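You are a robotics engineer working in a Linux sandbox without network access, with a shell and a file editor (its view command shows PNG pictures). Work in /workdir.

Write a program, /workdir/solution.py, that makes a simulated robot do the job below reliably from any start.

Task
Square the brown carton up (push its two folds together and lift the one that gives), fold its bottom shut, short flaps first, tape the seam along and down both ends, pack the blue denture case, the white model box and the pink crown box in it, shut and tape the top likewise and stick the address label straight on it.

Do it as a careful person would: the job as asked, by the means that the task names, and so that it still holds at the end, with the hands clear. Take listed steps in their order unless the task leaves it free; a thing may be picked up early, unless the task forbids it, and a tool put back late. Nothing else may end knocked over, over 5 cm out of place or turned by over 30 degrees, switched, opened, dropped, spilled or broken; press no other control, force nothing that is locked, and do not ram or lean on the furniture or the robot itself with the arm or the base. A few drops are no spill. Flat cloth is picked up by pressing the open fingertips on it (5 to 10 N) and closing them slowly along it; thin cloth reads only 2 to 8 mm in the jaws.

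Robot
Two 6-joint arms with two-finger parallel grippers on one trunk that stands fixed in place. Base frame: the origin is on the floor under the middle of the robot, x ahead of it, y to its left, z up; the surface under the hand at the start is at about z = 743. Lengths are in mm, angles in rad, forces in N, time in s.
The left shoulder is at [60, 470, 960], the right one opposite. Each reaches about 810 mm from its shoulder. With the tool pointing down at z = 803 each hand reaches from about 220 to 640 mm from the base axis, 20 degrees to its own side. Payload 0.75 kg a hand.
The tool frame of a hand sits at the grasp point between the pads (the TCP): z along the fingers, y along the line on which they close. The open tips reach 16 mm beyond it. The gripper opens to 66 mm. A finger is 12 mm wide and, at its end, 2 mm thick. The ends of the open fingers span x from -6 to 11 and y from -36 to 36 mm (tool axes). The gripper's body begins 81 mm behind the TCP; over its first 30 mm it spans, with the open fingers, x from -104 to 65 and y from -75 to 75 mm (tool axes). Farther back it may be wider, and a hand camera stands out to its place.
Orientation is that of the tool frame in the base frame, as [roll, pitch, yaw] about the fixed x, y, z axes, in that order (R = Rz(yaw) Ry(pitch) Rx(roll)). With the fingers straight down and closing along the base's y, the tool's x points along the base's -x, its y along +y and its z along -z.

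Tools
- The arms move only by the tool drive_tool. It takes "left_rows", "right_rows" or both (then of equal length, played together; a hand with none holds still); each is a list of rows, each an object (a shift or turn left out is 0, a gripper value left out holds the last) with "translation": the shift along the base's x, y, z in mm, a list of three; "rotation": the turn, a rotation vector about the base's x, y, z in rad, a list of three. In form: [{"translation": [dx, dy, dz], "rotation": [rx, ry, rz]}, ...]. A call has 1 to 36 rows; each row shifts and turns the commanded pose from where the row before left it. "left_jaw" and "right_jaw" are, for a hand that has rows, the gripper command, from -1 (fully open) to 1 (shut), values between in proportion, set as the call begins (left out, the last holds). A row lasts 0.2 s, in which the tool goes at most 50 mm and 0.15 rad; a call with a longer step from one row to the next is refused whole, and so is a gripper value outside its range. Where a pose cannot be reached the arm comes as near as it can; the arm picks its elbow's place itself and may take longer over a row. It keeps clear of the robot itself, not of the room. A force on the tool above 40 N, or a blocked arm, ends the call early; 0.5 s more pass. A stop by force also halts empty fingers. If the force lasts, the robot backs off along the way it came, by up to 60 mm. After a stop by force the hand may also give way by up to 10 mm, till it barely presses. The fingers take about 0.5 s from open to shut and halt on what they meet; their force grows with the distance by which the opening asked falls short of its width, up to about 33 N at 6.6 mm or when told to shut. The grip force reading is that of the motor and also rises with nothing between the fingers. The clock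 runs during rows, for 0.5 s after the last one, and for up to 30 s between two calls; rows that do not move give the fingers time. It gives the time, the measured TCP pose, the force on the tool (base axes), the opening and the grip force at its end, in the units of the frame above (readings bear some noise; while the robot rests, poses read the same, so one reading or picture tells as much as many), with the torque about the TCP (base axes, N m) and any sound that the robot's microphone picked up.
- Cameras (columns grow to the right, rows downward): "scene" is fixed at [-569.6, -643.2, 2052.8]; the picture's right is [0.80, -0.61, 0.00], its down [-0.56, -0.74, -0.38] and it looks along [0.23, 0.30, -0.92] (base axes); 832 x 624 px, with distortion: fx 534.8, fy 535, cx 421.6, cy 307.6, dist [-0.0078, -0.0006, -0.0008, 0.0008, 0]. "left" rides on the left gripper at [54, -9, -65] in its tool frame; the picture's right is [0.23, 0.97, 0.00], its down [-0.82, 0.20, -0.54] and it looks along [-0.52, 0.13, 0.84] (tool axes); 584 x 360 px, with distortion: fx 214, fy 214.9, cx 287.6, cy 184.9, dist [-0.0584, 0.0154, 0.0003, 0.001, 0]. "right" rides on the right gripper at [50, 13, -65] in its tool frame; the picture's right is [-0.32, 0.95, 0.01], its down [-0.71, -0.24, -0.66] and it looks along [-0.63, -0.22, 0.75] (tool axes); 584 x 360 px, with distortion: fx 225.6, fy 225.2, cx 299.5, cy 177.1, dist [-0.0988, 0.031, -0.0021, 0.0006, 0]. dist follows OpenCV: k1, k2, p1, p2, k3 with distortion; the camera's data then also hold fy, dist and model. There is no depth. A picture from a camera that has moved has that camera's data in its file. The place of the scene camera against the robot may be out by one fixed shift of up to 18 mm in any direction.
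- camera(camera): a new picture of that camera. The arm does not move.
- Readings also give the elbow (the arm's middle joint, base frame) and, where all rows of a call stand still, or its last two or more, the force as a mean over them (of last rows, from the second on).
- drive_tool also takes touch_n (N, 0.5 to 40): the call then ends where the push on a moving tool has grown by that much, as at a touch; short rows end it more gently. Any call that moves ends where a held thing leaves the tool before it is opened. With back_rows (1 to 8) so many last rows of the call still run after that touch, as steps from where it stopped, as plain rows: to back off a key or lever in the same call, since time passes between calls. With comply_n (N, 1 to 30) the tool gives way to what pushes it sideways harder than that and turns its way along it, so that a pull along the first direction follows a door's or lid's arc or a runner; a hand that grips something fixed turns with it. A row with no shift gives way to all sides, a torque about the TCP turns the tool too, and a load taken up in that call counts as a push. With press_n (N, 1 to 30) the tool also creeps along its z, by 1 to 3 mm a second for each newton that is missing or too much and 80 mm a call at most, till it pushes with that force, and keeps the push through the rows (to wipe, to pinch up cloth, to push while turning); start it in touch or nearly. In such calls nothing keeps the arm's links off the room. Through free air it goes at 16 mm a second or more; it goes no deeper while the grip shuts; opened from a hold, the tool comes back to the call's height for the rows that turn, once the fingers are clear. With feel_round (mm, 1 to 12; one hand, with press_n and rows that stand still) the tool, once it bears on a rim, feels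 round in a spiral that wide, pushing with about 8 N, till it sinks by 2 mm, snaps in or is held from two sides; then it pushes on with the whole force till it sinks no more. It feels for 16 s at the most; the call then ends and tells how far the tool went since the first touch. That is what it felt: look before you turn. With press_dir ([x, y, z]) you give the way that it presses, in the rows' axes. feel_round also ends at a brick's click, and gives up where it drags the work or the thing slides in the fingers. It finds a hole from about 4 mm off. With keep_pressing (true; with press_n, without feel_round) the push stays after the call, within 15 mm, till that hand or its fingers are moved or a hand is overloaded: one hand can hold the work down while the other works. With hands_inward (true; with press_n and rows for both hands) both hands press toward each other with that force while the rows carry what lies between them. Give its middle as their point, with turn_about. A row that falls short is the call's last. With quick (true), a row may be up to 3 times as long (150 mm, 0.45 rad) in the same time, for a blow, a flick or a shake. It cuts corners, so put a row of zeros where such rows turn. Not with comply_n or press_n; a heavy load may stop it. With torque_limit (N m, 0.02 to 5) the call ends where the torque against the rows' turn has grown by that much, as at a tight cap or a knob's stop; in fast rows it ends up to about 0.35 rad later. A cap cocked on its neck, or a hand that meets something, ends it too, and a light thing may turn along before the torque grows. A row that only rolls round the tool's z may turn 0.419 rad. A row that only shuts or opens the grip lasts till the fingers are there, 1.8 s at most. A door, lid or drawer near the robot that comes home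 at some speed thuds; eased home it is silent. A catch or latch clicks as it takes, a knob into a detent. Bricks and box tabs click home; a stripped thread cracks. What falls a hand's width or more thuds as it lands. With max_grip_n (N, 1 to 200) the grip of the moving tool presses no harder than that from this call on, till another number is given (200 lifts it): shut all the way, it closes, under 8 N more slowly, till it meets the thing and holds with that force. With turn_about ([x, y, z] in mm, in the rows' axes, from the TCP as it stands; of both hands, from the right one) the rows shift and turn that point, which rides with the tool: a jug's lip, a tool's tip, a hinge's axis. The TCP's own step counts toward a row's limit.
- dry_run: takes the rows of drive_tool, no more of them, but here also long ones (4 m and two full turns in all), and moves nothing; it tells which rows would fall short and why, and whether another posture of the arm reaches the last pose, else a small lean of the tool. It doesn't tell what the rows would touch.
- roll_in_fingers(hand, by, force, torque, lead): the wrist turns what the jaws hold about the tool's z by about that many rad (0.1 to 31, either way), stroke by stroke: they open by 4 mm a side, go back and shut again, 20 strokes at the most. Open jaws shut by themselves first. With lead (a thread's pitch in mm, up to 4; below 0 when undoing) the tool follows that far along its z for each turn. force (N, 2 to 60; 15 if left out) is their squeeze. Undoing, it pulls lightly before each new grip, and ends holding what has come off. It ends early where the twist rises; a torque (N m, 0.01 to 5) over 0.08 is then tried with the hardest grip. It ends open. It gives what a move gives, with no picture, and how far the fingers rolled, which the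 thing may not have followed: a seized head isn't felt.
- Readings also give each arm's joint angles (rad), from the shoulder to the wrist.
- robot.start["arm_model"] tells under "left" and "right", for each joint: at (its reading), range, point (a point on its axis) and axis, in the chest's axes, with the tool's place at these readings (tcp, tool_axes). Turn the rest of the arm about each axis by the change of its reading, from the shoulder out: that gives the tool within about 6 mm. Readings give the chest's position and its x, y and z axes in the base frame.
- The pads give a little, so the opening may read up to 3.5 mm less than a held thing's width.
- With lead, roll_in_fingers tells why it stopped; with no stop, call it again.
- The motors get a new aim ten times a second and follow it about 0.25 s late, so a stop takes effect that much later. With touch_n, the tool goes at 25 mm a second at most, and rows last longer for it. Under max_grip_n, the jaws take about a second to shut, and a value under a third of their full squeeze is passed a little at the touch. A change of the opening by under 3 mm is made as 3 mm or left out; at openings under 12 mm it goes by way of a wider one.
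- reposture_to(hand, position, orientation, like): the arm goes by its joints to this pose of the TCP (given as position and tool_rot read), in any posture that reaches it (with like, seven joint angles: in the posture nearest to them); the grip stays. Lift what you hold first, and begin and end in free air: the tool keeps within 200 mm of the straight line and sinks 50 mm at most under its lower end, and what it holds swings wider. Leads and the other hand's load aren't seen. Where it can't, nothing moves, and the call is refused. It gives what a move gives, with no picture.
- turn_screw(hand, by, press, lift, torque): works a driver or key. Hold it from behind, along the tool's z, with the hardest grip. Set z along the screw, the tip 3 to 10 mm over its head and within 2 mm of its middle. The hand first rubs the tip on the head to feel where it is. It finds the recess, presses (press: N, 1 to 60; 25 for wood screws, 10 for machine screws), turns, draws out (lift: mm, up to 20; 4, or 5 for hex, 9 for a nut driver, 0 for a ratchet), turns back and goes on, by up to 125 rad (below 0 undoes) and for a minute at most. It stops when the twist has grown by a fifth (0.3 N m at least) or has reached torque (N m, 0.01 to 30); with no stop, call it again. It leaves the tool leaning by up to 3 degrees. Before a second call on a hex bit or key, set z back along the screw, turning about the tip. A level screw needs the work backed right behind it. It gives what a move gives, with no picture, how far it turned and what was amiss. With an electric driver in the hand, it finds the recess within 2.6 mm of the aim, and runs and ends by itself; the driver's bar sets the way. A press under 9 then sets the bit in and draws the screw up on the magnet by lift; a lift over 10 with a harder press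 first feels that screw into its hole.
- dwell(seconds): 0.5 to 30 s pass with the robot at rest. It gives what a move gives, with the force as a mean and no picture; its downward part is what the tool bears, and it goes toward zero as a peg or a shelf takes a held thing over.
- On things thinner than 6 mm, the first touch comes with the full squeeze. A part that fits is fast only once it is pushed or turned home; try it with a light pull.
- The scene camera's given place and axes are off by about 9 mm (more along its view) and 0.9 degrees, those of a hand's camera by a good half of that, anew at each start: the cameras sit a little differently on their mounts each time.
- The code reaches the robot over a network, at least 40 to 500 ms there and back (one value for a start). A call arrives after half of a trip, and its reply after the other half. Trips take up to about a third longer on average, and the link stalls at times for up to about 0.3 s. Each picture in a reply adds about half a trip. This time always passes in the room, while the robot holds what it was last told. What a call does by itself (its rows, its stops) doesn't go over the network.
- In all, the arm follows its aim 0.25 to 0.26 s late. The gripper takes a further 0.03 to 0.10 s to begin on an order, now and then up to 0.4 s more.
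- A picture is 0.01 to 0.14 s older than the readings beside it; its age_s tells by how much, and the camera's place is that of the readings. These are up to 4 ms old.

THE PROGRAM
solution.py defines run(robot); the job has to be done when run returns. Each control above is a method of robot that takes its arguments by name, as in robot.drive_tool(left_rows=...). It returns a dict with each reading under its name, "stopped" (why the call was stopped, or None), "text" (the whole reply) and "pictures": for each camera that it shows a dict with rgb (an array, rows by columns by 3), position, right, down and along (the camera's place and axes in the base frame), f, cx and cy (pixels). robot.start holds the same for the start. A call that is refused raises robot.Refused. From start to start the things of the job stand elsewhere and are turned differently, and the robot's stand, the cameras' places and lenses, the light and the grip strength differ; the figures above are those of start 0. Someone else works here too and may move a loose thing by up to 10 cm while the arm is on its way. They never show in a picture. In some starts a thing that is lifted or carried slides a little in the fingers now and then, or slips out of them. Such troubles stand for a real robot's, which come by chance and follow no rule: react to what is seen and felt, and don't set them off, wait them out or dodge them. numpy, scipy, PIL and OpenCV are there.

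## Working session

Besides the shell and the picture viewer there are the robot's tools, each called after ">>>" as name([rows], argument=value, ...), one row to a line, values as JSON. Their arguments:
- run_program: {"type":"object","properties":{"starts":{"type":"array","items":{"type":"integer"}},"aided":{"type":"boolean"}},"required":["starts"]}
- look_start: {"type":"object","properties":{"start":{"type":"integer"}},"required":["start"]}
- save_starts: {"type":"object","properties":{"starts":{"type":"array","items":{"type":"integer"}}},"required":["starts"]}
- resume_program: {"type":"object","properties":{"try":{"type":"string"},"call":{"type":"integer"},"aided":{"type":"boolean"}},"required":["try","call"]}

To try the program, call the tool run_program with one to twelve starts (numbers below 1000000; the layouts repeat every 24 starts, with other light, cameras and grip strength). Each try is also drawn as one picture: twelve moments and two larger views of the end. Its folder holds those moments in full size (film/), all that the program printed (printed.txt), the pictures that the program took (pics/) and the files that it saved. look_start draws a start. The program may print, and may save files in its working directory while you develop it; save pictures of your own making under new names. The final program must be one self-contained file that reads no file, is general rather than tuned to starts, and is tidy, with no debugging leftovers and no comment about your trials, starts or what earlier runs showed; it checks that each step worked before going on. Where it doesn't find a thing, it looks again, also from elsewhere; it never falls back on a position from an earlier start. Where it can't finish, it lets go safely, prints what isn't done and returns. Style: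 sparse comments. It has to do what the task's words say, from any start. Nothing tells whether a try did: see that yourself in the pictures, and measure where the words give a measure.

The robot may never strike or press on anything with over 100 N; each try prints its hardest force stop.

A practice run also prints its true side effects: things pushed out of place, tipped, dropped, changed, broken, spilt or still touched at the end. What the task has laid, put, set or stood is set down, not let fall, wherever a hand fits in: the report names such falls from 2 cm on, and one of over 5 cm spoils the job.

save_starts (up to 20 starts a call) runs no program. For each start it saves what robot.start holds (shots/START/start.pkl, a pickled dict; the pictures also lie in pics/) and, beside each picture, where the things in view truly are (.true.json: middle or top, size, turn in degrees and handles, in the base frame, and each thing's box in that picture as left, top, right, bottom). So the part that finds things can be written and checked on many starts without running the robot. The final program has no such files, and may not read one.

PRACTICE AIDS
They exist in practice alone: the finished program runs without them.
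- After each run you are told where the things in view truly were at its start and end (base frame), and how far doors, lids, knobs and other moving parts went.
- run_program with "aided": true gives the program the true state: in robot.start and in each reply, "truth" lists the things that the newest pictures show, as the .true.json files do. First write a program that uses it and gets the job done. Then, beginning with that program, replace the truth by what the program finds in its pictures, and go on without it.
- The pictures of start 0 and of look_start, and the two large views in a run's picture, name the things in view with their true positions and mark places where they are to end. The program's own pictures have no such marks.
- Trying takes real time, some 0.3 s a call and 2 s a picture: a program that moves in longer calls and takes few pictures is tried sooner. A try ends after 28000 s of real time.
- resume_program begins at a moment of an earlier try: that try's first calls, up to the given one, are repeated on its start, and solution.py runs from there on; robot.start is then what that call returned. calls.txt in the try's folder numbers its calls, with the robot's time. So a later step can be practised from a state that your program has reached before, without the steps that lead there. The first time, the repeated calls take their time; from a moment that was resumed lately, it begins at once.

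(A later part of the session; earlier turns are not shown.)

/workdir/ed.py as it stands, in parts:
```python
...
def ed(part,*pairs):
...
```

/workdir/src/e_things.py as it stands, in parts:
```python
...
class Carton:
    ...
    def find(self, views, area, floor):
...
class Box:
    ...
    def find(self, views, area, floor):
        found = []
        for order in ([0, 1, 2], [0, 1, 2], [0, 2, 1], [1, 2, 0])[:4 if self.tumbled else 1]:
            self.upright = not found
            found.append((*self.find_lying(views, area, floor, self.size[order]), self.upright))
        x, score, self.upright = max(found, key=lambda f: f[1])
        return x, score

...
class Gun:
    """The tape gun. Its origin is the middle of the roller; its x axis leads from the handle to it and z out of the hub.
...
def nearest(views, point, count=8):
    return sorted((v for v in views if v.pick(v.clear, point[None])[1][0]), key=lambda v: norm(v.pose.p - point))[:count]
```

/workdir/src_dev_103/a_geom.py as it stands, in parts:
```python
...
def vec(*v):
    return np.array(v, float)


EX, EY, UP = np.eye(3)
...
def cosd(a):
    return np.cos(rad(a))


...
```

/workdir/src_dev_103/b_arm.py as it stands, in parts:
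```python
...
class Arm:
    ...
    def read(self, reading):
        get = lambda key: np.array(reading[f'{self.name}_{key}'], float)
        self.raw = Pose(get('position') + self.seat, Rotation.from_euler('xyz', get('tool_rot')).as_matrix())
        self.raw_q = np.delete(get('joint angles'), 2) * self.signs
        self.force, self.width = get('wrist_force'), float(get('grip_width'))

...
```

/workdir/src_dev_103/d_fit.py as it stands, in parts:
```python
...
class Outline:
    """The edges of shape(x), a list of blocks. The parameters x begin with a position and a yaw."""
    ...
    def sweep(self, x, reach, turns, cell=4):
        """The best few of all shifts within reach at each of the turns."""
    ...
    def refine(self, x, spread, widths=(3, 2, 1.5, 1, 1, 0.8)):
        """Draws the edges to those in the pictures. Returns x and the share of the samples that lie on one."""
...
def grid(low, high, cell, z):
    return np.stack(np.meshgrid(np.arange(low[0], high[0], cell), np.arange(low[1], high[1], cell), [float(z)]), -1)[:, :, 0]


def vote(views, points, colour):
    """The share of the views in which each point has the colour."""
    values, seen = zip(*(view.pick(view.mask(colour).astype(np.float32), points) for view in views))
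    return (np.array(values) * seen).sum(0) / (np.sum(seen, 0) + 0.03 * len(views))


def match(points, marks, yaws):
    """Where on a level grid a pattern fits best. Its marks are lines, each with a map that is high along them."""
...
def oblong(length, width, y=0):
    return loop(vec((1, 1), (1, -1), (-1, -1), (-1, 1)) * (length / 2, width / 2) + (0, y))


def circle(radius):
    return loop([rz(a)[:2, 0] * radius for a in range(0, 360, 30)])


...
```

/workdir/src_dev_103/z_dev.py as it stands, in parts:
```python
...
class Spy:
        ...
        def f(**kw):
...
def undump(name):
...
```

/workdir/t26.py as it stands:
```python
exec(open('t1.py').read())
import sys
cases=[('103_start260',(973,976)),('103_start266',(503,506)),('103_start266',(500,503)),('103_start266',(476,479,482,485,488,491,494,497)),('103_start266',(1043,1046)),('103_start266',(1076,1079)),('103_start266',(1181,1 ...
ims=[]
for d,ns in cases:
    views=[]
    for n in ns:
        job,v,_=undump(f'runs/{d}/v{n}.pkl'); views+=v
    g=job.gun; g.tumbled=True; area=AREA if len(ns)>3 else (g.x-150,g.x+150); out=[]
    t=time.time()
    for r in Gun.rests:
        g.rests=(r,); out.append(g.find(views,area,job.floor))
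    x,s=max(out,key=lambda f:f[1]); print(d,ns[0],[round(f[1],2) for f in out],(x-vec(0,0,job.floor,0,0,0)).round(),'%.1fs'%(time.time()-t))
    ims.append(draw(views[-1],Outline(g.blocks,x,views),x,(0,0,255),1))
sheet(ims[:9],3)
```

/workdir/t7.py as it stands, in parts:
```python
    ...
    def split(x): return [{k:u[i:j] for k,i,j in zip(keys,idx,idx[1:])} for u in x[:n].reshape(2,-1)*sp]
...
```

```bash
cd /workdir && cat src/a_geom.py src/z_dev.py; cat t1.py
```

```text
"""Sets up a flat carton, tapes its bottom, packs three things, tapes its top and labels it."""
import contextlib
import copy
import itertools
from functools import cached_property

import cv2
import numpy as np
from scipy import ndimage, sparse
from scipy.sparse.csgraph import connected_components, shortest_path
from scipy.spatial import ConvexHull
from scipy.spatial.distance import cdist
from scipy.spatial.transform import Rotation

rad, deg, norm = np.radians, np.degrees, np.linalg.norm


class Failed(Exception):
    """A step did not work out."""


# ---------------------------------------------------------------- geometry

def vec(*v):
    return np.array(v, float)


EX, EY, UP = np.eye(3)
NONE = np.zeros(3)
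CORNERS = vec(*itertools.product((-1, 1), repeat=3))


def unit(v):
    v = np.asarray(v, float)
    return v / np.maximum(norm(v, axis=-1, keepdims=True), 1e-12)


def sind(a):
    return np.sin(rad(a))


def cosd(a):
    return np.cos(rad(a))


def wrap(a, period=2 * np.pi):
    return (a + period / 2) % period - period / 2


def rx(degrees):
    c, s = cosd(degrees), sind(degrees)
    return np.array([[1, 0, 0], [0, c, -s], [0, s, c]])


def ry(degrees):
    c, s = cosd(degrees), sind(degrees)
    return np.array([[c, 0, s], [0, 1, 0], [-s, 0, c]])


def rz(degrees):
    c, s = cosd(degrees), sind(degrees)
    return np.array([[c, -s, 0], [s, c, 0], [0, 0, 1]])


def turn(v):
    return cv2.Rodrigues(np.asarray(v, float))[0]


def turn_of(R):
    return Rotation.from_matrix(R).as_rotvec()


def heading(v):
    return deg(np.arctan2(v[1], v[0]))


class Pose:
    def __init__(self, p=NONE, R=None):
        self.p = np.array(p, float)
        self.R = np.eye(3) if R is None else R

    def __matmul__(self, other):
        if isinstance(other, Pose):
            return Pose(self.p + self.R @ other.p, self.R @ other.R)
        if isinstance(other, Block):
            return type(other)(self @ other.pose, other.size)
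        return np.asarray(other, float) @ self.R.T + self.p

    def inv(self):
        return Pose(-self.R.T @ self.p, self.R.T)

    def shifted(self, d):
        return Pose(self.p + d, self.R)

    def raised(self, d):
        return self.shifted(UP * d)

    def ahead(self, d):
        return self.shifted(self.R[:, 2] * d)

    def toward(self, other, t):
        return Pose(self.p + t * (other.p - self.p), turn(t * turn_of(other.R @ self.R.T)) @ self.R)

    def angle_to(self, other):
        return np.arccos(np.clip(((self.R * other.R).sum() - 1) / 2, -1, 1))

    def steps_to(self, other, step, spin):
        return int(max(norm(other.p - self.p) / step, self.angle_to(other) / spin)) + 1

    @property
    def yaw(self):
        return heading(self.R[:, 0])


class Block:
    def __init__(self, pose, size):
        self.pose, self.size = pose, np.array(size, float)

    @property
    def corners(self):
        return self.pose @ (CORNERS * self.size / 2)

    def distance(self, points):
        d = abs((points - self.pose.p) @ self.pose.R) - self.size / 2
        return norm(np.maximum(d, 0), axis=-1) + np.minimum(d.max(-1), 0)

    def edges(self, step):
        """Samples of the edges: place (in half sizes), direction, and the normal where it is only an outline."""
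        return np.array([(np.roll((t, a, b), axis), np.roll(EX, axis), NONE)
                         for axis, length in enumerate(self.size) for a in (-1, 1) for b in (-1, 1)
                         for t in np.linspace(-1, 1, int(length / step) + 2)[1:-1]]).reshape(-1, 3, 3)

    def crossings(self, eye, rays):
        return (vec(-1, 1)[:, None, None] * (self.size / 2 - 0.2) - eye) / (rays + 1e-9)

    def hides(self, eye, points):
        t = self.crossings((eye - self.pose.p) @ self.pose.R, (points - eye) @ self.pose.R)
        return np.maximum(t.min(0).max(-1), 0) < np.minimum(t.max(0).min(-1), 1)


class Drum(Block):
    def edges(self, step):
        rims = [(R[:, 0] + UP * end, R[:, 1], NONE) for R in map(rz, range(0, 360, 12)) for end in (-1, 1)]
        return np.array(rims + [(R[:, 0] + UP * t, UP, R[:, 0]) for R in map(rz, range(0, 360, 15))
                                for t in np.linspace(-0.8, 0.8, 6)])

    def crossings(self, eye, rays):
        a, b = (rays[:, :2] ** 2).sum(1) + 1e-9, rays[:, :2] @ eye[:2]
        root = np.sqrt(np.maximum(b * b - a * (eye[:2] @ eye[:2] - (0.49 * self.size[0]) ** 2), 0))
        return np.stack([np.array([-b - root, root - b]) / a, super().crossings(eye, rays)[..., 2]], -1)


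class Rounded(Block):
    def __init__(self, pose, size, radius):
        super().__init__(pose, size)
        self.radius = radius

    def edges(self, step):
        normals = [vec(0, cosd(a), sind(a)) for a in np.arange(7.5, 360, 15)]
        core = self.size / 2 - self.radius
        return np.array([((np.roll(np.sign(n) + t * EX, axis) * core + np.roll(n, axis) * self.radius) / self.size * 2,
                          np.roll(EX, axis), np.roll(n, axis))
                         for axis in range(3) for n in normals for t in np.linspace(-1, 1, int(2 * core[axis] / step) + 1)])

    def crossings(self, eye, rays):
        return Block(self.pose, self.size - 0.9 * self.radius).crossings(eye, rays)


class Wedge(Block):
    """A thin plate that tapers toward +x, like the side of the tape gun."""
    starts = vec((-1, -0.38, 0), (0.93, -1, 0), (1, -0.8, 0), (0.13, 0.98, 0), (-1, 1, 0))
    sides = np.roll(starts, -1, 0) - starts

    def edges(self, step):
        return np.array([(start + t * side, unit(side * self.size), NONE) for start, side in zip(self.starts, self.sides)
                         for t in np.linspace(0, 1, int(norm(side * self.size) / 2 / step) + 2)[1:-1]])

    def crossings(self, eye, rays):
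        normals = unit(np.cross(self.sides * self.size, UP))
        limits = (normals * (self.starts * self.size / 2 - eye)).sum(1) - vec(1.5, 999)[:, None, None]
        return np.dstack([limits / (rays @ normals.T + 1e-9), super().crossings(eye, rays)])


def span(low, high):
    return Block(Pose((vec(*low) + high) / 2), vec(*high) - low)


def clearance(balls, things):
    """The least gap between each set of balls (rows of x, y, z, radius) and blocks or other balls."""
    balls = np.asarray(balls)
    flat = balls.reshape(-1, 4)
    gaps = [t.distance(flat[:, :3]) if isinstance(t, Block) else (cdist(flat[:, :3], t[:, :3]) - t[:, 3]).min(1, initial=999)
            for t in things]
    return (np.min(gaps, axis=0) - flat[:, 3]).reshape(balls.shape[:-1]).min(-1)


def carried(pose, balls):
    return np.column_stack([pose @ balls[:, :3], balls[:, 3]])


def filled(poses, step=60, spin=0.35):
    """The poses with further ones between them."""
    out = poses[:1]
    for a, b in zip(poses, poses[1:]):
        n = a.steps_to(b, step, spin)
        out += [a.toward(b, i / n) for i in range(1, n)] + [b]
    return out


def pointing(tilt, bearing=0, roll=0):
    """A tool that points down, tilted toward a bearing, with its camera on the lower side unless rolled."""
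    return rz(bearing) @ ry(180 - tilt) @ rz(roll)


def tip_at(point, R, across=2.5):
    return Pose(np.asarray(point, float) - R @ vec(across, 0, 16), R)


import pickle, time, os, sys, traceback
np.set_printoptions(precision=1, suppress=True, linewidth=170)
class Spy:
    def __init__(s, robot, n=0, T=None):
        s.r = robot; s.start = robot.start; s.Refused = robot.Refused; s.n = n; s.T = T or {}; s.now = {}; s.fresh = set(); s.t0 = time.time()
        s.note(robot.start); s.last = robot.start; s.file = open('log.txt', 'w')
    def note(s, o):
        if o.get('truth') is not None:
            s.now = {t['name']: t for t in o['truth']}; s.T.update(s.now); s.fresh |= set(s.now)
    def log(s, *a): print('#%d' % s.n, *a, file=s.file, flush=True)
    def __getattr__(s, name):
        if name.startswith('__'): raise AttributeError(name)
        def f(**kw):
            s.n += 1
            try: o = getattr(s.r, name)(**kw)
            except s.Refused as e:
                s.log('REFUSED', name, e); raise
            s.note(o)
            if name in ('drive_tool', 'reposture_to'):
                s.last = o; s.fresh = set()
                extra = [l for l in o['text'].split('\n') if l and not l.startswith(('left_', 'right_', 'left joints', 'right joints', 'chest', 'time', 'stops so far'))]
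                if extra: s.log('  ', ' | '.join(extra)[:200])
            return o
        return f
    def state(s):
        out = []
        for n, t in s.now.items():
            if 'carton' in n and 'leaflet' not in n and 'inside' not in n and t.get('size', [0])[0] < 250:
                n = ''.join('k' if w == 'back' else w[0] for w in n.split()[2:] if w != 'flap') or 'C'
                if n in ('kw', 'rw') or abs(t.get('now', 9)) < 2: continue
                out.append('%s=%d' % (n, t['now']) if 'now' in t else '%s=%s y%d t%d' % (n, [int(v) for v in t['centre']], t['yaw'], t['tilt']))
        return ' '.join(sorted(out))
class Pk(pickle.Pickler):
    def persistent_id(s, o):
        if isinstance(o, type) and globals().get(o.__name__) is o and o is not Rotation: return o.__name__
        if isinstance(o, Spy): return '@robot'
class Un(pickle.Unpickler):
    def persistent_load(s, n): return globals().get('spy') if n == '@robot' else globals()[n]
def dump(o, name):
    with open(name, 'wb') as f: Pk(f, 4).dump(o)
def undump(name):
    o = Un(open(name, 'rb')).load(); job = o[0] if isinstance(o, tuple) else o
    if isinstance(job, Job) and not hasattr(job, 'gun_home'):
        job.gun_home, job.in_hand = job.gun.x, None; job.packed = {b: vec(39 * s, 0, 0) for b, s in getattr(job, 'packed', {}).items()}
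        for a in job.arms: a.least_width = -1
        for b, (s, r, p, d) in zip(job.boxes, (((83,57,38),8,(.625,.425,0),(3,4,2)),((78,54,46),0,(1,.3,.35),0),((45,37,25),4.5,(.74,.415,0),(0,1,2)))):
            b.size, b.radius, b.patch, b.tumbled, b.upright = vec(*s), r, p, False, True; b.x[4:] += d
    if isinstance(job, Job) and job.gun.x is not None and len(job.gun.x) == 4:
        job.gun.x = vec(*job.gun.x, 0, 0); job.gun_home = job.gun.x if job.gun_home is None else vec(*job.gun_home[:4], 0, 0)
        if hasattr(job, 'held'): job.held.x = job.held.x - vec(0, 0, 4 * ('x' in job.held.__dict__), 0, 0, 0)
    if isinstance(job, Job):
        for a in job.arms: a.__dict__.setdefault('adrift', False)
    return o
def trace(*a):
    if 'spy' not in globals(): return print(*a)
    if a[0] == 'bare': a = ('bare', *['%d..%d' % (g[0], g[-1]) for g in np.split(a[1], np.flatnonzero(np.diff(a[1]) > 4) + 1) if len(g)])
    spy.log('>', *a)
    if a[0] == 'FAILED': print(spy.n, *a)
View.__getstate__ = lambda s: {k: v for k, v in s.__dict__.items() if k not in ('tone', 'lines', 'features')}
def instrument():
    acc, pic = Bench.accept, Bench.pictures
    def accept(s, thing, x, score):
        if s.space is not None or score < .5: trace('see', thing.name.split()[0], ' '.join('%.0f' % v for v in x), '%.2f' % score, spy.state() if thing is s.carton else [(t['centre'], t['yaw']) for n, t in spy.now.items() if n.endswith(thing.name)])
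        return acc(s, thing, x, score)
    def pictures(s, *arms):
        v = pic(s, *arms); spy.now = {k: spy.T[k] for k in spy.fresh}
        if s.space is not None: dump((s, v, spy.now), 'v%d.pkl' % spy.n)
        return v
    note0 = Rig.note; map0 = Bench.map_table
    Bench.map_table = lambda s, views: (dump((s, views, spy.T, None), 'views.pkl'), map0(s, views))
    def note(s, reply, moved):
        goals = {a: a.goal for a in moved}; push = {a: a.push for a in moved}; ok = note0(s, reply, moved)
        if moved and s.space is not None:
            C = frame(s.carton.x) if s.carton.lying else s.carton.rim; I = lambda v: ','.join('%.0f' % k for k in v)
            at = [f for f in traceback.extract_stack() if f.name not in Rig.__dict__ and f.name[0] != '<'][-1]
            spy.log('%s:%d' % (at.name, at.lineno), *['%s tip %s lag %s push %s F %s w%.0f' % (a.name[0].upper(), I(C.inv() @ (a.pose @ (2.5, 0, 16))), I(C.R.T @ (goals[a].p - a.pose.p)), I(C.R.T @ push[a]), I(C.R.T @ a.force), a.width) for a in moved])
        return ok
    Bench.accept, Bench.pictures, Rig.note = accept, pictures, note
    guide0 = Taping.guide
    def guide(s, rim, stops, *a, **k):
        heard = guide0(s, rim, stops, *a, **k)
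        g, w = spy.now.get('red tape gun'), spy.now.get('brown carton') or spy.T.get('brown carton')
        if g and w and stops[-1] is not SHOWN:
            n = rz(w['yaw'])[:, 1]; n = n * np.sign(n @ rim.R[:, 1]); mid = vec(*w['centre']); mid = mid - n * 72 * np.sign((mid - rim.p) @ n)
            c, h = (vec(*g['centre']) - mid) @ n, (vec(*g['handles'][0]) - mid) @ n
            model = s.carton.rim.inv() @ (s.right.pose @ s.held.grip(s.held.x).inv())
            e = np.cross(n, UP); cx, hx = (vec(*g['centre']) - mid) @ e, (vec(*g['handles'][0]) - mid) @ e
            a = np.arctan2(cx - hx, g['handles'][0][2] - g['centre'][2]) + np.arctan2(17, 93)
            heard_ = 'x %.0f z %.0f ' % (cx + 143 * np.sin(a) + 53 * np.cos(a), g['centre'][2] - w['centre'][2] - 45.5 - 143 * np.cos(a) + 53 * np.sin(a))
            spy.log('> roller', np.round(stops[-1]).astype(int), 'aim %.0f model %.0f true y %.0f tilt %d w %.1f' % ((s.carton.rim.inv() @ rim.p)[1], model.p[1], c + (c - h) * 1.54, g['tilt'], s.right.width), true_grip(s)[5:14], heard_, heard[7:])
        return heard
    Taping.guide = guide
def dev(robot, steps, state=None):
    global spy
    spy = Spy(robot); instrument()
    if state: job, spy.n, spy.T = undump('/workdir/runs/%s.pkl' % state)
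    else: job = Job(spy)
    for step in steps.split():
        try: eval('job.' + step + '()' * ('(' not in step))
        except Failed as e: trace('FAILED', step, e, [f.name + ':%d' % f.lineno for f in traceback.extract_tb(e.__traceback__)[2:]]); dump((job, spy.n, spy.T), 'fail.pkl'); break
        dump((job, spy.n, spy.T), '%d.pkl' % spy.n); trace('==', step, 'cpu %.0f' % time.process_time())
    return job
def true_grip(job):
    t = spy.now.get('red tape gun') if 'spy' in globals() else None
    if not t: return ''
    c, h = job.right.pose.inv() @ vec(*t['centre']), job.right.pose.inv() @ vec(*t['handles'][0]); d = c - h
    return 'true swing %.0f pry %.0f h %s' % (deg(np.arctan2(d[2], -d[0])), deg(np.arcsin(d[1] / norm(d)) - np.arctan2(17, 93)), h.round())
exec(open('env.py').read())
def draw(v,O,x,col=(255,0,0),k=2):
    im=cv2.resize(v.rgb,None,fx=k,fy=k,interpolation=cv2.INTER_CUBIC)
    for w,_,_,px,_ in O.seen(x):
        if w is v:
            for p in px: cv2.circle(im,tuple(np.rint((p+.5)*k-.5).astype(int).tolist()),1,col,-1)
    return im
def crop(v,O,x,k=3,r=40):
    c=np.clip(v.project(np.mean([b.pose.p for b in O.shape(x)],0))[0],r,np.array(v.size)-r).astype(int); return draw(v,O,x,k=k)[(c[1]-r)*k:(c[1]+r)*k,(c[0]-r)*k:(c[0]+r)*k]
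def plan_view(job,polys=(),k=.36):
    im=cv2.resize(np.where(job.space>0,200,90).astype(np.uint8).T[::-1,::-1].copy(),None,fx=5*k,fy=5*k,interpolation=0); im=np.dstack([im]*3).copy()
    P=lambda p:np.rint((vec(AREA[1][1],AREA[1][0])-np.array(p)[...,1::-1])*k).astype(np.int32)
    for n,ts in job.things.items():
        for t in ts:
            if n in('table','stand'): continue
            if isinstance(t,Block): cv2.polylines(im,[cv2.convexHull(P(t.corners))],True,(120,60,0) if n=='carton' else (0,0,255))
            else: [cv2.circle(im,tuple(p.tolist()),1,(255,0,255)) for p in P(t)]
    for p,c in polys: cv2.polylines(im,[P(p)],True,c)
    return im
def why(a,poses):
    poses=filled(poses)
    for q in a.ik(poses[0]):
        t=[q]
        for p in poses[1:]: t.append(a.ik(p,t[-1]))
        r=[a.room(q) for q in t]; i=int(np.argmin(r)); print('  ',a.name,'room %.2f at %d/%d'%(r[i],i,len(t)),deg(t[i]).round(),'first',deg(t[0]).round()[3:],'last',deg(t[-1]).round()[3:],'jump %.2f'%abs(np.diff(t,axis=0)).max(initial=0))
```

```bash
cd /workdir && sed -n 1,95p src/c_view.py; ./tr.sh 103 265 | tail -30; ./tr.sh 103 266 | sed -n 1,200p | grep -n -i -A12 slipped | head -40
```

```text
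# ---------------------------------------------------------------- cameras

HUES = {'blue': (212, 18, 0.3), 'green': (158, 22, 0.25), 'pink': (335, 22, 0.18), 'red': (0, 17, 0.42), 'brown': (34, 15, 0.27)}


class View:
    """An undistorted picture from a hand's camera, with the parts that the robot covers masked."""

    def __init__(self, rig, arm, picture):
        self.arm, self.q = arm, arm.raw_q
        R = Rotation.from_matrix(np.column_stack([picture[k] for k in ('right', 'down', 'along')])).as_matrix()
        self.mount = arm.fk(self.q).inv() @ Pose(picture['position'] + arm.seat, R)
        self.focus, self.centre = vec(picture['f'], picture.get('fy', picture['f'])), vec(picture['cx'], picture['cy'])
        K = np.vstack([np.column_stack([np.diag(self.focus), self.centre]), UP])
        rgb = np.asarray(picture['rgb'], np.uint8)
        self.size = rgb.shape[1::-1]
        grid = cv2.initUndistortRectifyMap(K, vec(*picture.get('dist', np.zeros(5))), None, K, self.size, cv2.CV_32FC2)[0]
        self.rgb = cv2.remap(rgb, grid, None, cv2.INTER_CUBIC, borderMode=cv2.BORDER_REPLICATE)
        self.place()
        self.clear = np.zeros(rgb.shape[:2], np.uint8)
        self.clear[3:-3, 3:-3] = 1
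        tip, root = (vec(*itertools.product(*ranges)) for ranges in (((-8, 13), (-2, 5), (18,)), ((-38, 25), (-2, 27), (-50,))))
        for side in (-1, 1):
            finger = (np.linspace(tip, root, 12).reshape(-1, 3) + EY * arm.width / 2) * vec(1, side, 1)
            pixels, depth = self.project(arm.pose @ finger)
            cv2.fillConvexPoly(self.clear, cv2.convexHull(pixels[depth > 8].astype(np.int32)), 0)
        balls = rig.other(arm).balls(rig.other(arm).q)
        balls = np.delete(balls, np.arange(len(rig.other(arm).load)) + 2 * len(FINGER) + len(PALM), 0)
        for pixel, depth, radius in zip(*self.project(balls[:, :3]), balls[:, 3]):
            if depth > radius + 20:
                cv2.circle(self.clear, tuple(map(int, pixel)), int(1.25 * radius * self.focus[0] / depth), 0, -1)

    def place(self):
        self.pose = self.arm.fk(self.q + self.arm.offset) @ self.mount @ self.arm.eye

    def project(self, points):
        c = (points - self.pose.p) @ self.pose.R
        return c[..., :2] / np.maximum(c[..., 2:], 1e-2) * self.focus + self.centre, c[..., 2]

    def pick(self, image, points):
        """The image's values at the points, and which of them are in sight."""
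        pixels = self.project(points)[0].astype(np.float32)
        shape, pixels = pixels.shape[:-1], pixels.reshape(len(pixels), -1, 2)
        return (cv2.remap(image, pixels, None, cv2.INTER_LINEAR).reshape(shape + image.shape[2:]),
                cv2.remap(self.clear, pixels, None, cv2.INTER_NEAREST).reshape(shape) > 0)

    @cached_property
    def tone(self):
        """Brightness and two colour differences, all logarithmic."""
        r, g, b = cv2.split(np.log(cv2.GaussianBlur(self.rgb.astype(np.float32), None, 0.6) + 12))
        return np.dstack([(r + g + b) / 3, 2 * (r - g), 1.5 * (g - b)])

    def mask(self, colour):
        hue, saturation, value = cv2.split(cv2.cvtColor((self.rgb / self.arm.white).astype(np.float32), cv2.COLOR_RGB2HSV))
        if colour == 'white':
            return (saturation < np.where(hue > 150, 0.2, 0.12)) & (value > 0.6)
        middle, spread, least = HUES[colour]
        return (abs(wrap(hue - middle, 360)) < spread) & (saturation > least) & (value > 0.25)

    @cached_property
    def features(self):
        sift = cv2.SIFT_create(900, contrastThreshold=0.012, enable_precise_upscale=True)
        keys, marks = sift.detectAndCompute(cv2.cvtColor(self.rgb, cv2.COLOR_RGB2GRAY), cv2.erode(self.clear, np.ones((9, 9))))
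        marks = np.zeros((0, 128)) if marks is None else np.sqrt(marks / marks.sum(1, keepdims=True))
        return (np.reshape([k.pt for k in keys], (-1, 2)) - self.centre) / self.focus, marks

    @cached_property
    def lines(self):
        """For twelve directions, at half size: how much an edge across that direction stands out nearby."""
        slope = slopes(cv2.GaussianBlur(self.tone, None, 0.8))
        floor = 2 * np.median(np.sqrt(slope[0] + slope[2]))
        maps = [cv2.dilate(ridges(slope, 15 * k, floor) * self.clear, np.ones((3, 3))) for k in range(12)]
        maps = np.array([cv2.pyrDown(m) for m in maps])
        return (maps - maps.mean(0)).astype(np.float16)


def slopes(image):
    u, v = np.gradient(image, axis=(1, 0))
    return (u * u).sum(-1), (u * v).sum(-1), (v * v).sum(-1)


def ridges(slope, angle, floor):
    c, s = float(cosd(angle)), float(sind(angle))
    across = c * c * slope[0] + 2 * c * s * slope[1] + s * s * slope[2]
    ridge = np.maximum(np.sqrt(abs(across)) - 1.7 * np.sqrt(abs(slope[0] + slope[2] - across)), 0)
    return ridge / (ridge + floor + 1e-4)


def tie_points(views, gate):
    """Points that three or more views share, and rows of view, point and normalised picture position."""
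    uv, marks = zip(*(view.features for view in views))
    rays = [unit(np.column_stack([u, np.ones(len(u))])) @ view.pose.R.T for u, view in zip(uv, views)]
    first, links = np.cumsum([0] + [len(u) for u in uv]), [np.zeros((0, 2), int)]
    for i, j in itertools.combinations([i for i in range(len(views)) if len(uv[i]) > 15], 2):
        normals = unit(np.cross(rays[i], views[i].pose.p - views[j].pose.p))
840 gun room 49
840 trouble the work is out of reach of the right arm ['<lambda>', 'tape_ends', 'take_gun', 'take_gun', 'reach']
848 see tape 595 -284 773 -62 179 3 0.67 []
853 c 360 -140 745 -92 -0 90 90 90 90 0.50 
859 bare -132..-112 -96..96 112..132
859 gun room 49
859 trouble the work is out of reach of the right arm ['<lambda>', 'tape_ends', 'take_gun', 'take_gun', 'reach']
867 see tape 595 -284 773 -62 178 3 0.66 []
872 c 359 -140 745 -93 -2 90 90 90 90 0.48 
878 bare -132..-112 -96..96 112..132
878 turn to slide [ 360. -140.] -91 0 16
901 c 361 -138 745 -91 -0 84 87 49 41 0.70 
901 gun room 47
901 trouble the work is out of reach of the right arm ['<lambda>', 'tape_ends', 'take_gun', 'take_gun', 'reach']
909 see tape 595 -284 773 -62 178 3 0.67 []
914 c 360 -139 745 -92 -2 90 90 90 90 0.48 
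920 bare -132..-112 -96..96 112..132
920 turn to slide [ 360. -140.] -91 6 16
942 c 362 -138 745 -91 -0 85 87 49 41 0.71 
942 gun room 47
942 trouble the work is out of reach of the right arm ['<lambda>', 'tape_ends', 'take_gun', 'take_gun', 'reach']
950 see tape 594 -284 773 -62 179 2 0.66 []
955 c 362 -138 745 -91 -1 90 90 90 90 0.48 
961 bare -132..-112 -96..96 112..132
961 gun room 47
961 trouble the work is out of reach of the right arm ['<lambda>', 'tape_ends', 'take_gun', 'take_gun', 'reach']
969 see tape 594 -284 774 -62 179 2 0.66 []
974 c 361 -138 745 -91 -1 90 90 90 90 0.48 
980 bare -132..-112 -96..96 112..132
980 FAILED tape the tape does not cover the seam ['tape:2020']
41:459 trouble a thing has slipped out of the right hand ['lay_gun', 'reach', 'go', '<genexpr>', 'hop', 'note', 'note']
42-469 see tape 493 -304 758 15 180 -1 0.00 []
43-472 see tape 497 -353 758 -160 181 -0 0.00 []
44-503 see tape 497 -354 761 -10 0 -1 0.34 []
45-506 see tape 481 -342 760 -4 0 -0 0.31 []
46-506 trouble the tape gun is not to be seen ['<lambda>', 'search', 'locate']
47-513 c 396 -123 733 -80 1 90 90 90 90 0.58 
48-519 bare
49-519 gun room 40
50-525 see tape 516 -345 761 -4 -0 1 0.34 []
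51-528 see tape 512 -346 761 -4 -0 0 0.35 []
52-558 see tape 497 -353 760 -10 0 0 0.31 []
53-561 see tape 496 -345 760 -6 1 1 0.31 []
--
70:641 trouble a thing has slipped out of the left hand ['<lambda>', 'bring_near', 'move_box', 'pick_up', 'move', 'move', 'play', 'note', 'note']
71-650 c 379 -248 733 -64 1 1 -2 1 1 0.76 
72-657 inside blue denture case [  53. -152.    6.] 0.0
73-664 see blue 327 182 732 35 78 54 40 0.95 []
74-664 pack blue  right 34 1 1 -122
75-664 pack relay blue  left 10 [315.   5.] 26
76-669 see blue 327 182 733 35 78 54 40 0.70 []
77-675 see blue 326 182 734 35 78 54 40 0.78 []
78-677 picked blue denture case left [78. 54. 40.] 54.8 1
79-692 see blue 318 3 732 99 78 53 41 0.95 []
80-692 pack blue  right 22 -1 1 38
81-697 c 379 -248 733 -64 0 1 -2 0 1 0.79 
82-703 see blue 317 6 732 100 78 53 41 0.71 []
--
98:773 trouble a thing has slipped out of the right hand ['<lambda>', 'pack_box', 'pick_up', 'move', 'play', 'note', 'note']
99-782 c 379 -248 733 -64 0 1 -1 1 1 0.78 
100-789 inside white model box [-20.  15.   6.] 0.2
101-796 see white 315 1 732 79 74 51 44 0.94 []
102-796 pack white right 22 1 1 38
103-801 c 379 -248 733 -64 0 -0 -1 0 1 0.78 
104-806 see white 314 1 733 79 74 51 44 0.86 []
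105-812 see white 314 1 732 79 74 51 44 0.86 []
106-814 picked white model box right [74. 51. 44.] 50.8 1
107-830 inside white model box [45. 19.  6.] 0.9
108-831 pack pink  right 34 -1.0 1 -164
109-831 pack relay pink  left 22 [315.   5.] 8
```

```bash
cd /workdir && for r in 103 099; do for d in runs/${r}_start*; do [ -f $d/log.txt ] && (echo -n "$d: "; grep 'see tape' $d/log.txt | awk '{printf "%s ", $11}'; echo); done; done; cat env.py; cat ed.py | head -30
```

```text
runs/103_start258: 0.55 0.67 0.62 0.53 0.66 0.65 
runs/103_start259: 0.57 0.63 0.75 0.57 0.68 0.76 
runs/103_start260: 0.66 0.73 0.58 0.48 0.70 0.59 0.56 0.59 0.43 0.33 
runs/103_start261: 0.64 0.59 0.72 0.59 0.61 0.68 0.59 0.61 0.73 
runs/103_start262: 0.65 0.61 0.72 0.62 0.66 0.76 
runs/103_start263: 0.67 0.64 0.64 0.46 0.53 0.64 
runs/103_start264: 0.63 0.63 0.75 0.66 0.70 0.75 
runs/103_start265: 0.59 0.59 0.00 0.00 0.64 0.69 0.66 0.67 0.66 0.67 0.66 0.66 
runs/103_start266: 0.50 0.64 0.00 0.00 0.34 0.31 0.34 0.35 0.31 0.31 0.08 0.25 0.35 0.26 0.33 0.26 0.28 0.34 0.31 0.28 0.33 0.25 0.36 0.26 0.34 0.30 0.27 0.23 0.24 0.21 0.24 0.24 0.29 0.27 0.22 0.28 0.22 0.23 0.27 0.26 0.29 0.24 0.24 0.24 0.29 0.26 0.25 0.28 0.21 0.27 0.29 0.30 0.27 0.22 0.24 0.21 0.25 0.25 0.24 0.22 0.31 0.25 0.25 0.25 0.24 0.23 
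runs/103_start267: 0.59 0.60 0.70 0.57 0.61 0.71 0.59 0.62 0.71 0.55 0.57 0.70 
runs/103_start268: 0.51 0.57 0.70 0.50 0.56 0.68 
runs/103_start269: 0.60 0.64 0.67 0.58 0.70 0.64 0.53 0.61 0.67 
runs/099_start246: 0.57 0.59 0.62 0.61 0.54 0.60 
runs/099_start247: 0.56 0.61 0.65 0.55 0.66 0.67 
runs/099_start248: 0.53 0.58 0.58 0.46 0.62 0.63 0.55 0.62 0.62 
runs/099_start249: 0.55 0.72 0.72 0.70 0.70 0.68 
runs/099_start250: 0.55 0.70 0.08 0.10 0.70 0.75 
runs/099_start251: 0.59 0.59 0.68 0.58 0.60 0.69 0.60 0.61 0.70 
runs/099_start252: 0.50 0.58 0.76 0.63 0.62 0.74 0.65 0.64 0.77 
runs/099_start253: 0.55 0.52 0.72 0.50 0.50 0.70 
runs/099_start254: 0.62 0.63 0.63 0.59 0.64 0.65 
runs/099_start255: 0.60 0.64 0.63 0.59 0.58 0.63 
runs/099_start256: 0.67 0.67 0.70 0.68 0.67 0.69 
runs/099_start257: 0.60 0.68 0.68 0.66 0.71 0.72 
import glob as _g
for _f in sorted(_g.glob('/workdir/src/[a-z]_*.py')): exec(compile(open(_f).read(),_f,'exec'))
def sheet(ims,cols,scale=1,out='/workdir/v/a.png'):
    ims=[cv2.resize(i,None,fx=scale,fy=scale,interpolation=cv2.INTER_AREA if scale<1 else cv2.INTER_CUBIC) for i in ims]
    h=max(i.shape[0] for i in ims)+2; w=max(i.shape[1] for i in ims)+2
    M=np.zeros((h*((len(ims)-1)//cols+1),w*cols,3),np.uint8)
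    for k,i in enumerate(ims): M[k//cols*h:k//cols*h+i.shape[0],k%cols*w:k%cols*w+i.shape[1]]=i
    cv2.imwrite(out,M[...,::-1])
import glob
def ed(part,*pairs):
    f=glob.glob(f'/workdir/src/{part}_*.py')[0]; s=open(f).read()
    for a,b in zip(pairs[::2],pairs[1::2]):
        if isinstance(a,tuple):
            assert s.count(a[0])==1,(s.count(a[0]),a[0]); i=s.index(a[0]); j=s.index(a[1],i+1) if a[1] else len(s); s=s[:i]+b+s[j:]
        else:
            assert s.count(a)==1,(s.count(a),a); s=s.replace(a,b)
    open(f,'w').write(s)
```

```bash
cd /workdir && export OMP_NUM_THREADS=1 && python3 - <<'P'
from ed import ed
ed('e',("        points, found = grid(*area, 4, floor + 54), []\n        red, handle","\n\nclass HeldGun"),
'''        points, found = grid(*area, 4, floor + 54), []
        red, handle = vote(views, points, 'red'), vote(views, points - 18 * UP, 'red')
        for height, roll, pitch in self.rests[:4 if self.tumbled else 1]:
            bare, brown = slice(9, 11) if roll else slice(12), vote(views, points + 46 * UP * bool(pitch), 'brown')
            marks = [(oblong(40, 24), brown)] if pitch else [(circle(28)[bare], red), (circle(47)[bare], brown)]
            marks += [(circle(66), 1 - red), ([[(x, -24 * cosd(roll)) for x in (-180, -80)]], handle)]
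            for yaws in np.split(np.arange(0, 360, 4), 5 if self.tumbled else 1):
                pose, score = match(points, marks, yaws)
                x = vec(*pose.p[:2], floor + height, pose.yaw, roll, pitch)
                outline = Outline(self.blocks, x, nearest(views, pose.p))
                x = outline.sweep(x, 24 if pitch else 8, range(-12, 13, 2))[0]
                x, share = outline.refine(x, (5, 5, 2, 4) + (4, 4) * self.tumbled)
                found.append((x, min(score, share - 0.06 * self.tumbled)))
        return max(found, key=lambda f: f[1])
''')
P
python3 t26.py
```

```text
103_start260 973 [np.float64(0.37), np.float64(0.27), np.float64(0.33), np.float64(0.3)] [ 508. -461.   30.   16.    1.   -1.] 4.3s
103_start266 503 [np.float64(0.25), np.float64(0.23), np.float64(0.56), np.float64(0.32)] [ 482. -351.   56.    1.  -91.  -22.] 4.3s
103_start266 500 [np.float64(0.28), np.float64(0.21), np.float64(0.58), np.float64(0.56)] [ 483. -350.   54.    2.  -91.  -24.] 4.1s
103_start266 476 [np.float64(0.28), np.float64(0.24), np.float64(0.6), np.float64(0.45)] [ 481. -350.   54.    2.  -91.  -23.] 10.4s
103_start266 1043 [np.float64(0.19), np.float64(0.27), np.float64(0.62), np.float64(0.58)] [ 479. -242.   55.   14.  -90.  -22.] 4.3s
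103_start266 1076 [np.float64(0.22), np.float64(0.28), np.float64(0.39), np.float64(0.47)] [ 488. -243.   60.   11.   88.   -8.] 4.5s
103_start266 1181 [np.float64(0.3), np.float64(0.18), np.float64(0.6), np.float64(0.36)] [ 552. -155.   54.   22.  -92.  -21.] 4.0s
103_start266 1214 [np.float64(0.28), np.float64(0.24), np.float64(0.6), np.float64(0.36)] [ 549. -155.   55.   22.  -91.  -21.] 4.4s
103_start265 459 [np.float64(0.18), np.float64(0.59), np.float64(0.24), np.float64(0.25)] [ 595. -284.   28.  -62.  179.   -3.] 3.8s
099_start250 498 [np.float64(0.16), np.float64(0.67), np.float64(0.21), np.float64(0.22)] [ 468. -242.   29.    9.  177.   -3.] 4.1s
103_start260 426 [np.float64(0.58), np.float64(0.25), np.float64(0.27), np.float64(0.21)] [ 568. -419.   26.   18.   -2.    1.] 4.3s
```

```bash
cd /workdir && export OMP_NUM_THREADS=1 && cat > t27.py <<'P'
exec(open('t1.py').read())
views=[]
for n in (973,976):
    job,v,_=undump(f'runs/103_start260/v{n}.pkl'); views+=v
g=job.gun; g.tumbled=True; area=(g.x-150,g.x+150); print(g.x,job.floor)
m0=match
def match(*a):
    r=m0(*a); print('match',r[0].p.round(),r[0].yaw,r[1]); return r
g.rests=Gun.rests[2:3]; x,s=g.find(views,area,job.floor); print(x,s)
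area=(g.x-300,g.x+300); x,s=g.find(views,area,job.floor); print(x,s)
P
python3 t27.py
```

```text
[ 570.4 -415.3  767.1   19.     0.     0. ] 739.3400894016937
match [ 596. -441.  793.] 0.0 0.7037729
match [ 456. -421.  793.] 76.0 0.45413998
match [ 432. -469.  793.] -156.00000000000003 0.35417348
match [ 532. -541.  793.] -76.00000000000001 0.4941606
match [ 604. -465.  793.] -12.000000000000032 0.72468203
[ 551.3 -567.5  791.8  -82.9  -89.8  -18.4] 0.3335018050541516
match [ 498. -443.  793.] 20.0 0.9649784
match [ 458. -423.  793.] 72.0 0.51374185
match [ 390. -443.  793.] -176.00000000000003 0.49086657
match [ 474. -643.  793.] -76.00000000000001 0.6601663
match [ 534. -523.  793.] -8.000000000000025 0.8989399
[ 494.6 -458.2  791.9   17.8  -91.   -22.7] 0.5513989637305698
```

```bash
cd /workdir && export OMP_NUM_THREADS=1 && python3 - <<'P'
from ed import ed
ed('e',"        points, found = grid(*area, 4, floor + 54), []\n        red, handle","        points, found = grid(np.add(area[0], -130), np.add(area[1], 130), 4, floor + 54), []\n        red, handle",
"5 if self.tumbled else 1):","3 if self.tumbled else 1):")
P
python3 t26.py; grep -n "def slide_for" -A32 src/h_square.py src/g_turn.py | head -70
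```

```text
103_start260 973 [np.float64(0.37), np.float64(0.22), np.float64(0.55), np.float64(0.39)] [ 495. -458.   53.   18.  -91.  -23.] 4.6s
103_start266 503 [np.float64(0.33), np.float64(0.22), np.float64(0.46), np.float64(0.43)] [ 484. -350.   55.    2.  -92.  -21.] 4.2s
103_start266 500 [np.float64(0.3), np.float64(0.16), np.float64(0.52), np.float64(0.58)] [ 483. -349.   56.    3.   89.   -5.] 3.8s
103_start266 476 [np.float64(0.26), np.float64(0.22), np.float64(0.53), np.float64(0.48)] [ 483. -351.   53.    1.  -92.  -22.] 9.1s
103_start266 1043 [np.float64(0.21), np.float64(0.46), np.float64(0.62), np.float64(0.64)] [ 481. -242.   56.   15.   89.   -3.] 3.0s
103_start266 1076 [np.float64(0.25), np.float64(0.2), np.float64(0.46), np.float64(0.46)] [ 480. -241.   60.   17.   89.   -6.] 3.3s
103_start266 1181 [np.float64(0.26), np.float64(0.14), np.float64(0.63), np.float64(0.37)] [ 549. -155.   55.   22.  -91.  -21.] 4.5s
103_start266 1214 [np.float64(0.25), np.float64(0.14), np.float64(0.57), np.float64(0.42)] [ 550. -155.   54.   22.  -91.  -21.] 3.8s
103_start265 459 [np.float64(0.18), np.float64(0.59), np.float64(0.13), np.float64(0.27)] [ 594. -284.   29.  -62.  178.   -3.] 3.0s
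099_start250 498 [np.float64(0.18), np.float64(0.65), np.float64(0.22), np.float64(0.3)] [ 468. -242.   29.    9.  177.   -3.] 3.1s
103_start260 426 [np.float64(0.6), np.float64(0.23), np.float64(0.27), np.float64(0.21)] [ 568. -419.   26.   18.   -2.    1.] 3.3s
src/g_turn.py:108:    def slide_for(self, spots, margin, levels):
src/g_turn.py-109-        """Slides the carton to a better spot while its margin for the next step is too small."""
src/g_turn.py-110-        for enough in levels:
src/g_turn.py-111-            here = margin(frame(self.carton.x))
src/g_turn.py-112-            if here >= enough:
src/g_turn.py-113-                return
src/g_turn.py-114-            spot, better = choose(spots(), (margin, lambda s: 4 * self.plan_slide(s)[1]), 18, least=3)
src/g_turn.py-115-            trace('turn to', 'slide', spot.p[:2], round(spot.yaw), round(here), round(better))
src/g_turn.py-116-            if better < here + 3:
src/g_turn.py-117-                return
src/g_turn.py-118-            if self.attempt(lambda: self.clamp(self.plan_slide(spot)[0], 56)):
src/g_turn.py-119-                self.put(self.carton, changed(self.carton.x, range(4), (*spot.p, spot.yaw)))
src/g_turn.py-120-            self.locate_carton()
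src/g_turn.py-121-
src/g_turn.py-122-
```

```bash
cd /workdir && grep -n "search(" src/*.py; grep -n "def recover" -A28 src/k_pack.py; grep -n "def pack(" -A40 src/k_pack.py; grep -n "in self.things" src/[g-y]*.py; cat mc.py; cat dry.py
```

```text
src/f_bench.py:173:    def search(self, thing):
src/j_tape.py:64:            self.search(gun)
src/j_tape.py:300:                self.attempt(lambda: self.search(self.gun))
src/k_pack.py:224:            self.search(box)
214:    def recover(self, box):
215-        """Puts back a box that is still in the hand, or finds out where it has got to."""
216-        self.put_back(box)
217-        self.in_hand = None
218-        self.locate_carton()
219-        if box.name not in self.things:
220-            box.tumbled = True
221-            if not self.carton.lying:
222-                self.look_inside(box)
223-        if box not in self.packed:
224-            self.search(box)
225-
226-    def pack_box(self, box, arm, grip, slot, side):
227-        self.locate_carton()
228-        self.station(self.other(arm))
229-        self.pick_up(box, arm, grip)
230-        self.set_down(self.packing_way(box, arm, grip, slot, side))
231-        self.look_inside(box)
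232-        if box not in self.packed:
233-            raise Failed(f'the {box.name} is not to be seen in the carton')
234-
235-    def pack(self):
236-        moved = []
237-        for _ in range(14):
238-            if not (ready := self.unpacked()):
239-                return
240-            if ready[1:] and (ready[0] is self.boxes[0] or self.plan_fetching(ready[0])[0][0] >= 4):
241-                del ready[-1]
242-            (box, (plan, _)), margin = choose(((b, self.plan_packing(b, frame(b.x))) for b in ready),
235:    def pack(self):
236-        moved = []
237-        for _ in range(14):
238-            if not (ready := self.unpacked()):
239-                return
240-            if ready[1:] and (ready[0] is self.boxes[0] or self.plan_fetching(ready[0])[0][0] >= 4):
241-                del ready[-1]
242-            (box, (plan, _)), margin = choose(((b, self.plan_packing(b, frame(b.x))) for b in ready),
243-                                              lambda o: o[1][1] + 6 * moved.count(o[0]), 4)
244-            trace('pack', box.name[:5], plan[0].name, round(deg(np.arccos(-plan[1].R[2, 2]))), *plan[2:], round(margin))
245-            if margin < 4:
246-                box = choose(ready, lambda b: self.plan_fetching(b)[0][0], 4)[0]
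247-                moved.append(box)
248-            if not self.attempt(lambda: self.pack_box(box, *plan) if margin >= 4 else self.bring_near(box)):
249-                self.recover(box)
250-        raise Failed('the boxes do not get into the carton')
251-
src/j_tape.py:63:        if gun.name not in self.things:
src/k_pack.py:219:        if box.name not in self.things:
"""Monte Carlo dry run with landing noise: mc.py seed state... [-x]"""
import sys,io,contextlib as cl_
argv=sys.argv[:]; sys.argv=[argv[0],'']+[a for a in argv if a[0]=='-']
exec(open('/workdir/dry.py').read())
def jolt(s,mean,sd):
    d=vec(*mean)+np.clip(G.standard_t(4,3),-4,4)*sd; s.put(s.carton,changed(s.carton.x,[0,1,3],s.carton.x[[0,1,3]]+d))
def after(c,name,mean,sd):
    f=getattr(c,name)
    def g(s,*a): r=f(s,*a); jolt(s,mean,sd); return r
    setattr(c,name,g)
after(Squaring,'square',(0,0,0),(5,6,2)); after(Turning,'turn_over',(1,0,0),(2,1.5,1)); after(Folding,'fold_flaps',(-2,-8,-6),(3,6,2)); after(Taping,'tape',(0,-2,0),(1,3,1)); after(Packing,'pack',(0,0,0),(2,1,1))
def scatter(s,b,near):
    """the box lands somewhere else: within 100 mm of its place (other worker) or on the way to the carton (slip)"""
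    for _ in range(500):
        p=b.x[:3]+(G.uniform(0,1)*(s.carton.x[:3]-b.x[:3])+G.normal(size=3)*35 if near else rz(G.uniform(0,360))[0]*G.uniform(30,100))*(1,1,0); x=vec(*p,b.x[3]+G.uniform(-40,40),*b.x[4:]); o=frame(x)@rim_points(*b.x[4:6]/2)
        if s.table_room(o).min()>0 and s.elbow_room(o,b.name).min()>8 and (abs(frame(s.carton.x).inv()@p)[:2]>(104,74)).any(): print('   scatter',b.name,x[:4].round()); return s.put(b,x)
STEPS=open('ALL').read().split()[1:]+['finish']
for seed in argv[1].split(','):
  for s in argv[2:]:
    if s[0]=='-': continue
    G=np.random.default_rng([int(seed),int(s)]); job=undump(f'data/j{s}.pkl'); job.robot=Fake; job.map_clutter(job.things["clutter"][0][:,:3]); t=time.process_time(); Fake.rows=0; out=io.StringIO()
    for a in job.arms:
        if int(seed): a.offset=G.normal(size=6)*rad(vec(.6,.3,.3,2.2,1.2,1.8))
        arrive(a,a.goal_q)
    with cl_.redirect_stdout(sys.stdout if '-x' in argv else out):
        try:
            for step in STEPS:
                print('==',step,job.carton.x[[0,1,3]].round())
                if '-x' in argv: job.robot=None; dump((job,0,0),f'runs/mc_{step}.pkl'); job.robot=Fake
                if step=='pack' and int(seed)%2==0: scatter(job,job.boxes[G.integers(3)],G.random()<.6)
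                getattr(job,step)()
        except Failed as e: print('FAILED',e)
    msg=[]
    for l in out.getvalue().split('\n'):
        if l.startswith('=='): at=l.split()[1]
        elif any(k in l for k in('FAILED','Setback','CL ','arms ','NOWAY')):
            l=at+':'+' '.join(l.replace('Setback: the','').replace('np.','').split())[:70]
            if l not in msg: msg.append(l)
    print(seed,s,'%.0fs cpu %.0f sl %d'%(Fake.rows*.2,time.process_time()-t,out.getvalue().count('to slide')),*['| '+m for m in msg],flush=True)
"""kinematic dry run from data/jN.pkl (or a run state): dry.py 'steps' N|path ..."""
exec(open('/workdir/t1.py').read())
def where(): return [f'{f.name}:{f.lineno}' for f in traceback.extract_stack() if f.filename[-12:-3].strip('/') and '/src/' in f.filename and 'b_arm' not in f.filename and 'z_dev' not in f.filename][-2:]
class Fake:
    class Refused(Exception): pass
    rows=calls=pics=0
def arrive(a,q): a.goal_q=q; a.raw_q=q-a.offset; a.raw=a.fk(a.raw_q); a.width=a.gap
def play(self,tracks,pushes=None,gaps=None,hold=0,**o):
    n=max([len(t) for t in tracks.values()]+[0]); at=lambda a,i:(tracks.get(a) or [a.goal_q])[min(i,len(tracks.get(a) or [0])-1)]; Fake.rows+=n+hold+2.5; Fake.calls+=1
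    for a,v in (gaps or {}).items(): a.gap=a.width=v
    cl=[clearance(self.left.balls(at(self.left,i)),[self.right.balls(at(self.right,i))]) for i in range(0,n,2)]
    if cl and min(cl)<4: print('    arms %.0f'%min(cl),where())
    for a,t in tracks.items():
        if not t: continue
        r=[a.room(q) for q in t]; i=int(np.argmin(r)); j=abs(np.diff([a.goal_q]+t,axis=0)).max(); w=min(abs(q[4]) for q in t)
        if r[i]<.02 or j>.65 or w<.12 and not o.get('hop'): print('   ',a.name,'room %.2f jump %.2f wrist %.2f'%(r[i],j,w),deg(t[i]).round(),where())
        B=[a.balls(q) for q in t[::-2]]
        for name,th in self.things.items():
            if name not in('carton',) and th and (c:=clearance(B,th).min())<-9 and '-c' in sys.argv: print('   ',a.name,name,round(c),where())
        arrive(a,t[-1])
    return True
Rig.play=play; Rig.hop=lambda s,a,q:play(s,{a:between(a.goal_q,q)},hop=1)
def pictures(s,*arms): Fake.pics+=len(arms); return [None]*len(arms)
Bench.pictures=pictures
for c in (Carton,Box,Gun,Label): c.find=lambda s,*a:(s.x,1)
if os.path.exists('/workdir/dry_more.py'): exec(open('/workdir/dry_more.py').read())
if '-v' not in sys.argv: trace=lambda *a:a[0] in('turn to','label','trouble','gun room')+('pack',)*('-p' in sys.argv) and print('  ',*a)
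for s in sys.argv[2:]:
    if s[0]=='-': continue
    job=undump(f'data/j{s}.pkl') if s.isdigit() else undump(f'runs/{s}.pkl')[0]; job.robot=Fake; t=time.process_time(); Fake.rows=Fake.calls=Fake.pics=0
    for a in job.arms: arrive(a,a.goal_q)
    try:
        for step in sys.argv[1].split(): eval('job.'+step+'()'*('(' not in step))
    except Failed as e: print('   FAILED',step,e,[f.name+':%d'%f.lineno for f in traceback.extract_tb(e.__traceback__)[2:]])
    print(s,'sim %.0fs calls %d pics %d cpu %.1f'%(Fake.rows*.2,Fake.calls,Fake.pics,time.process_time()-t))
```

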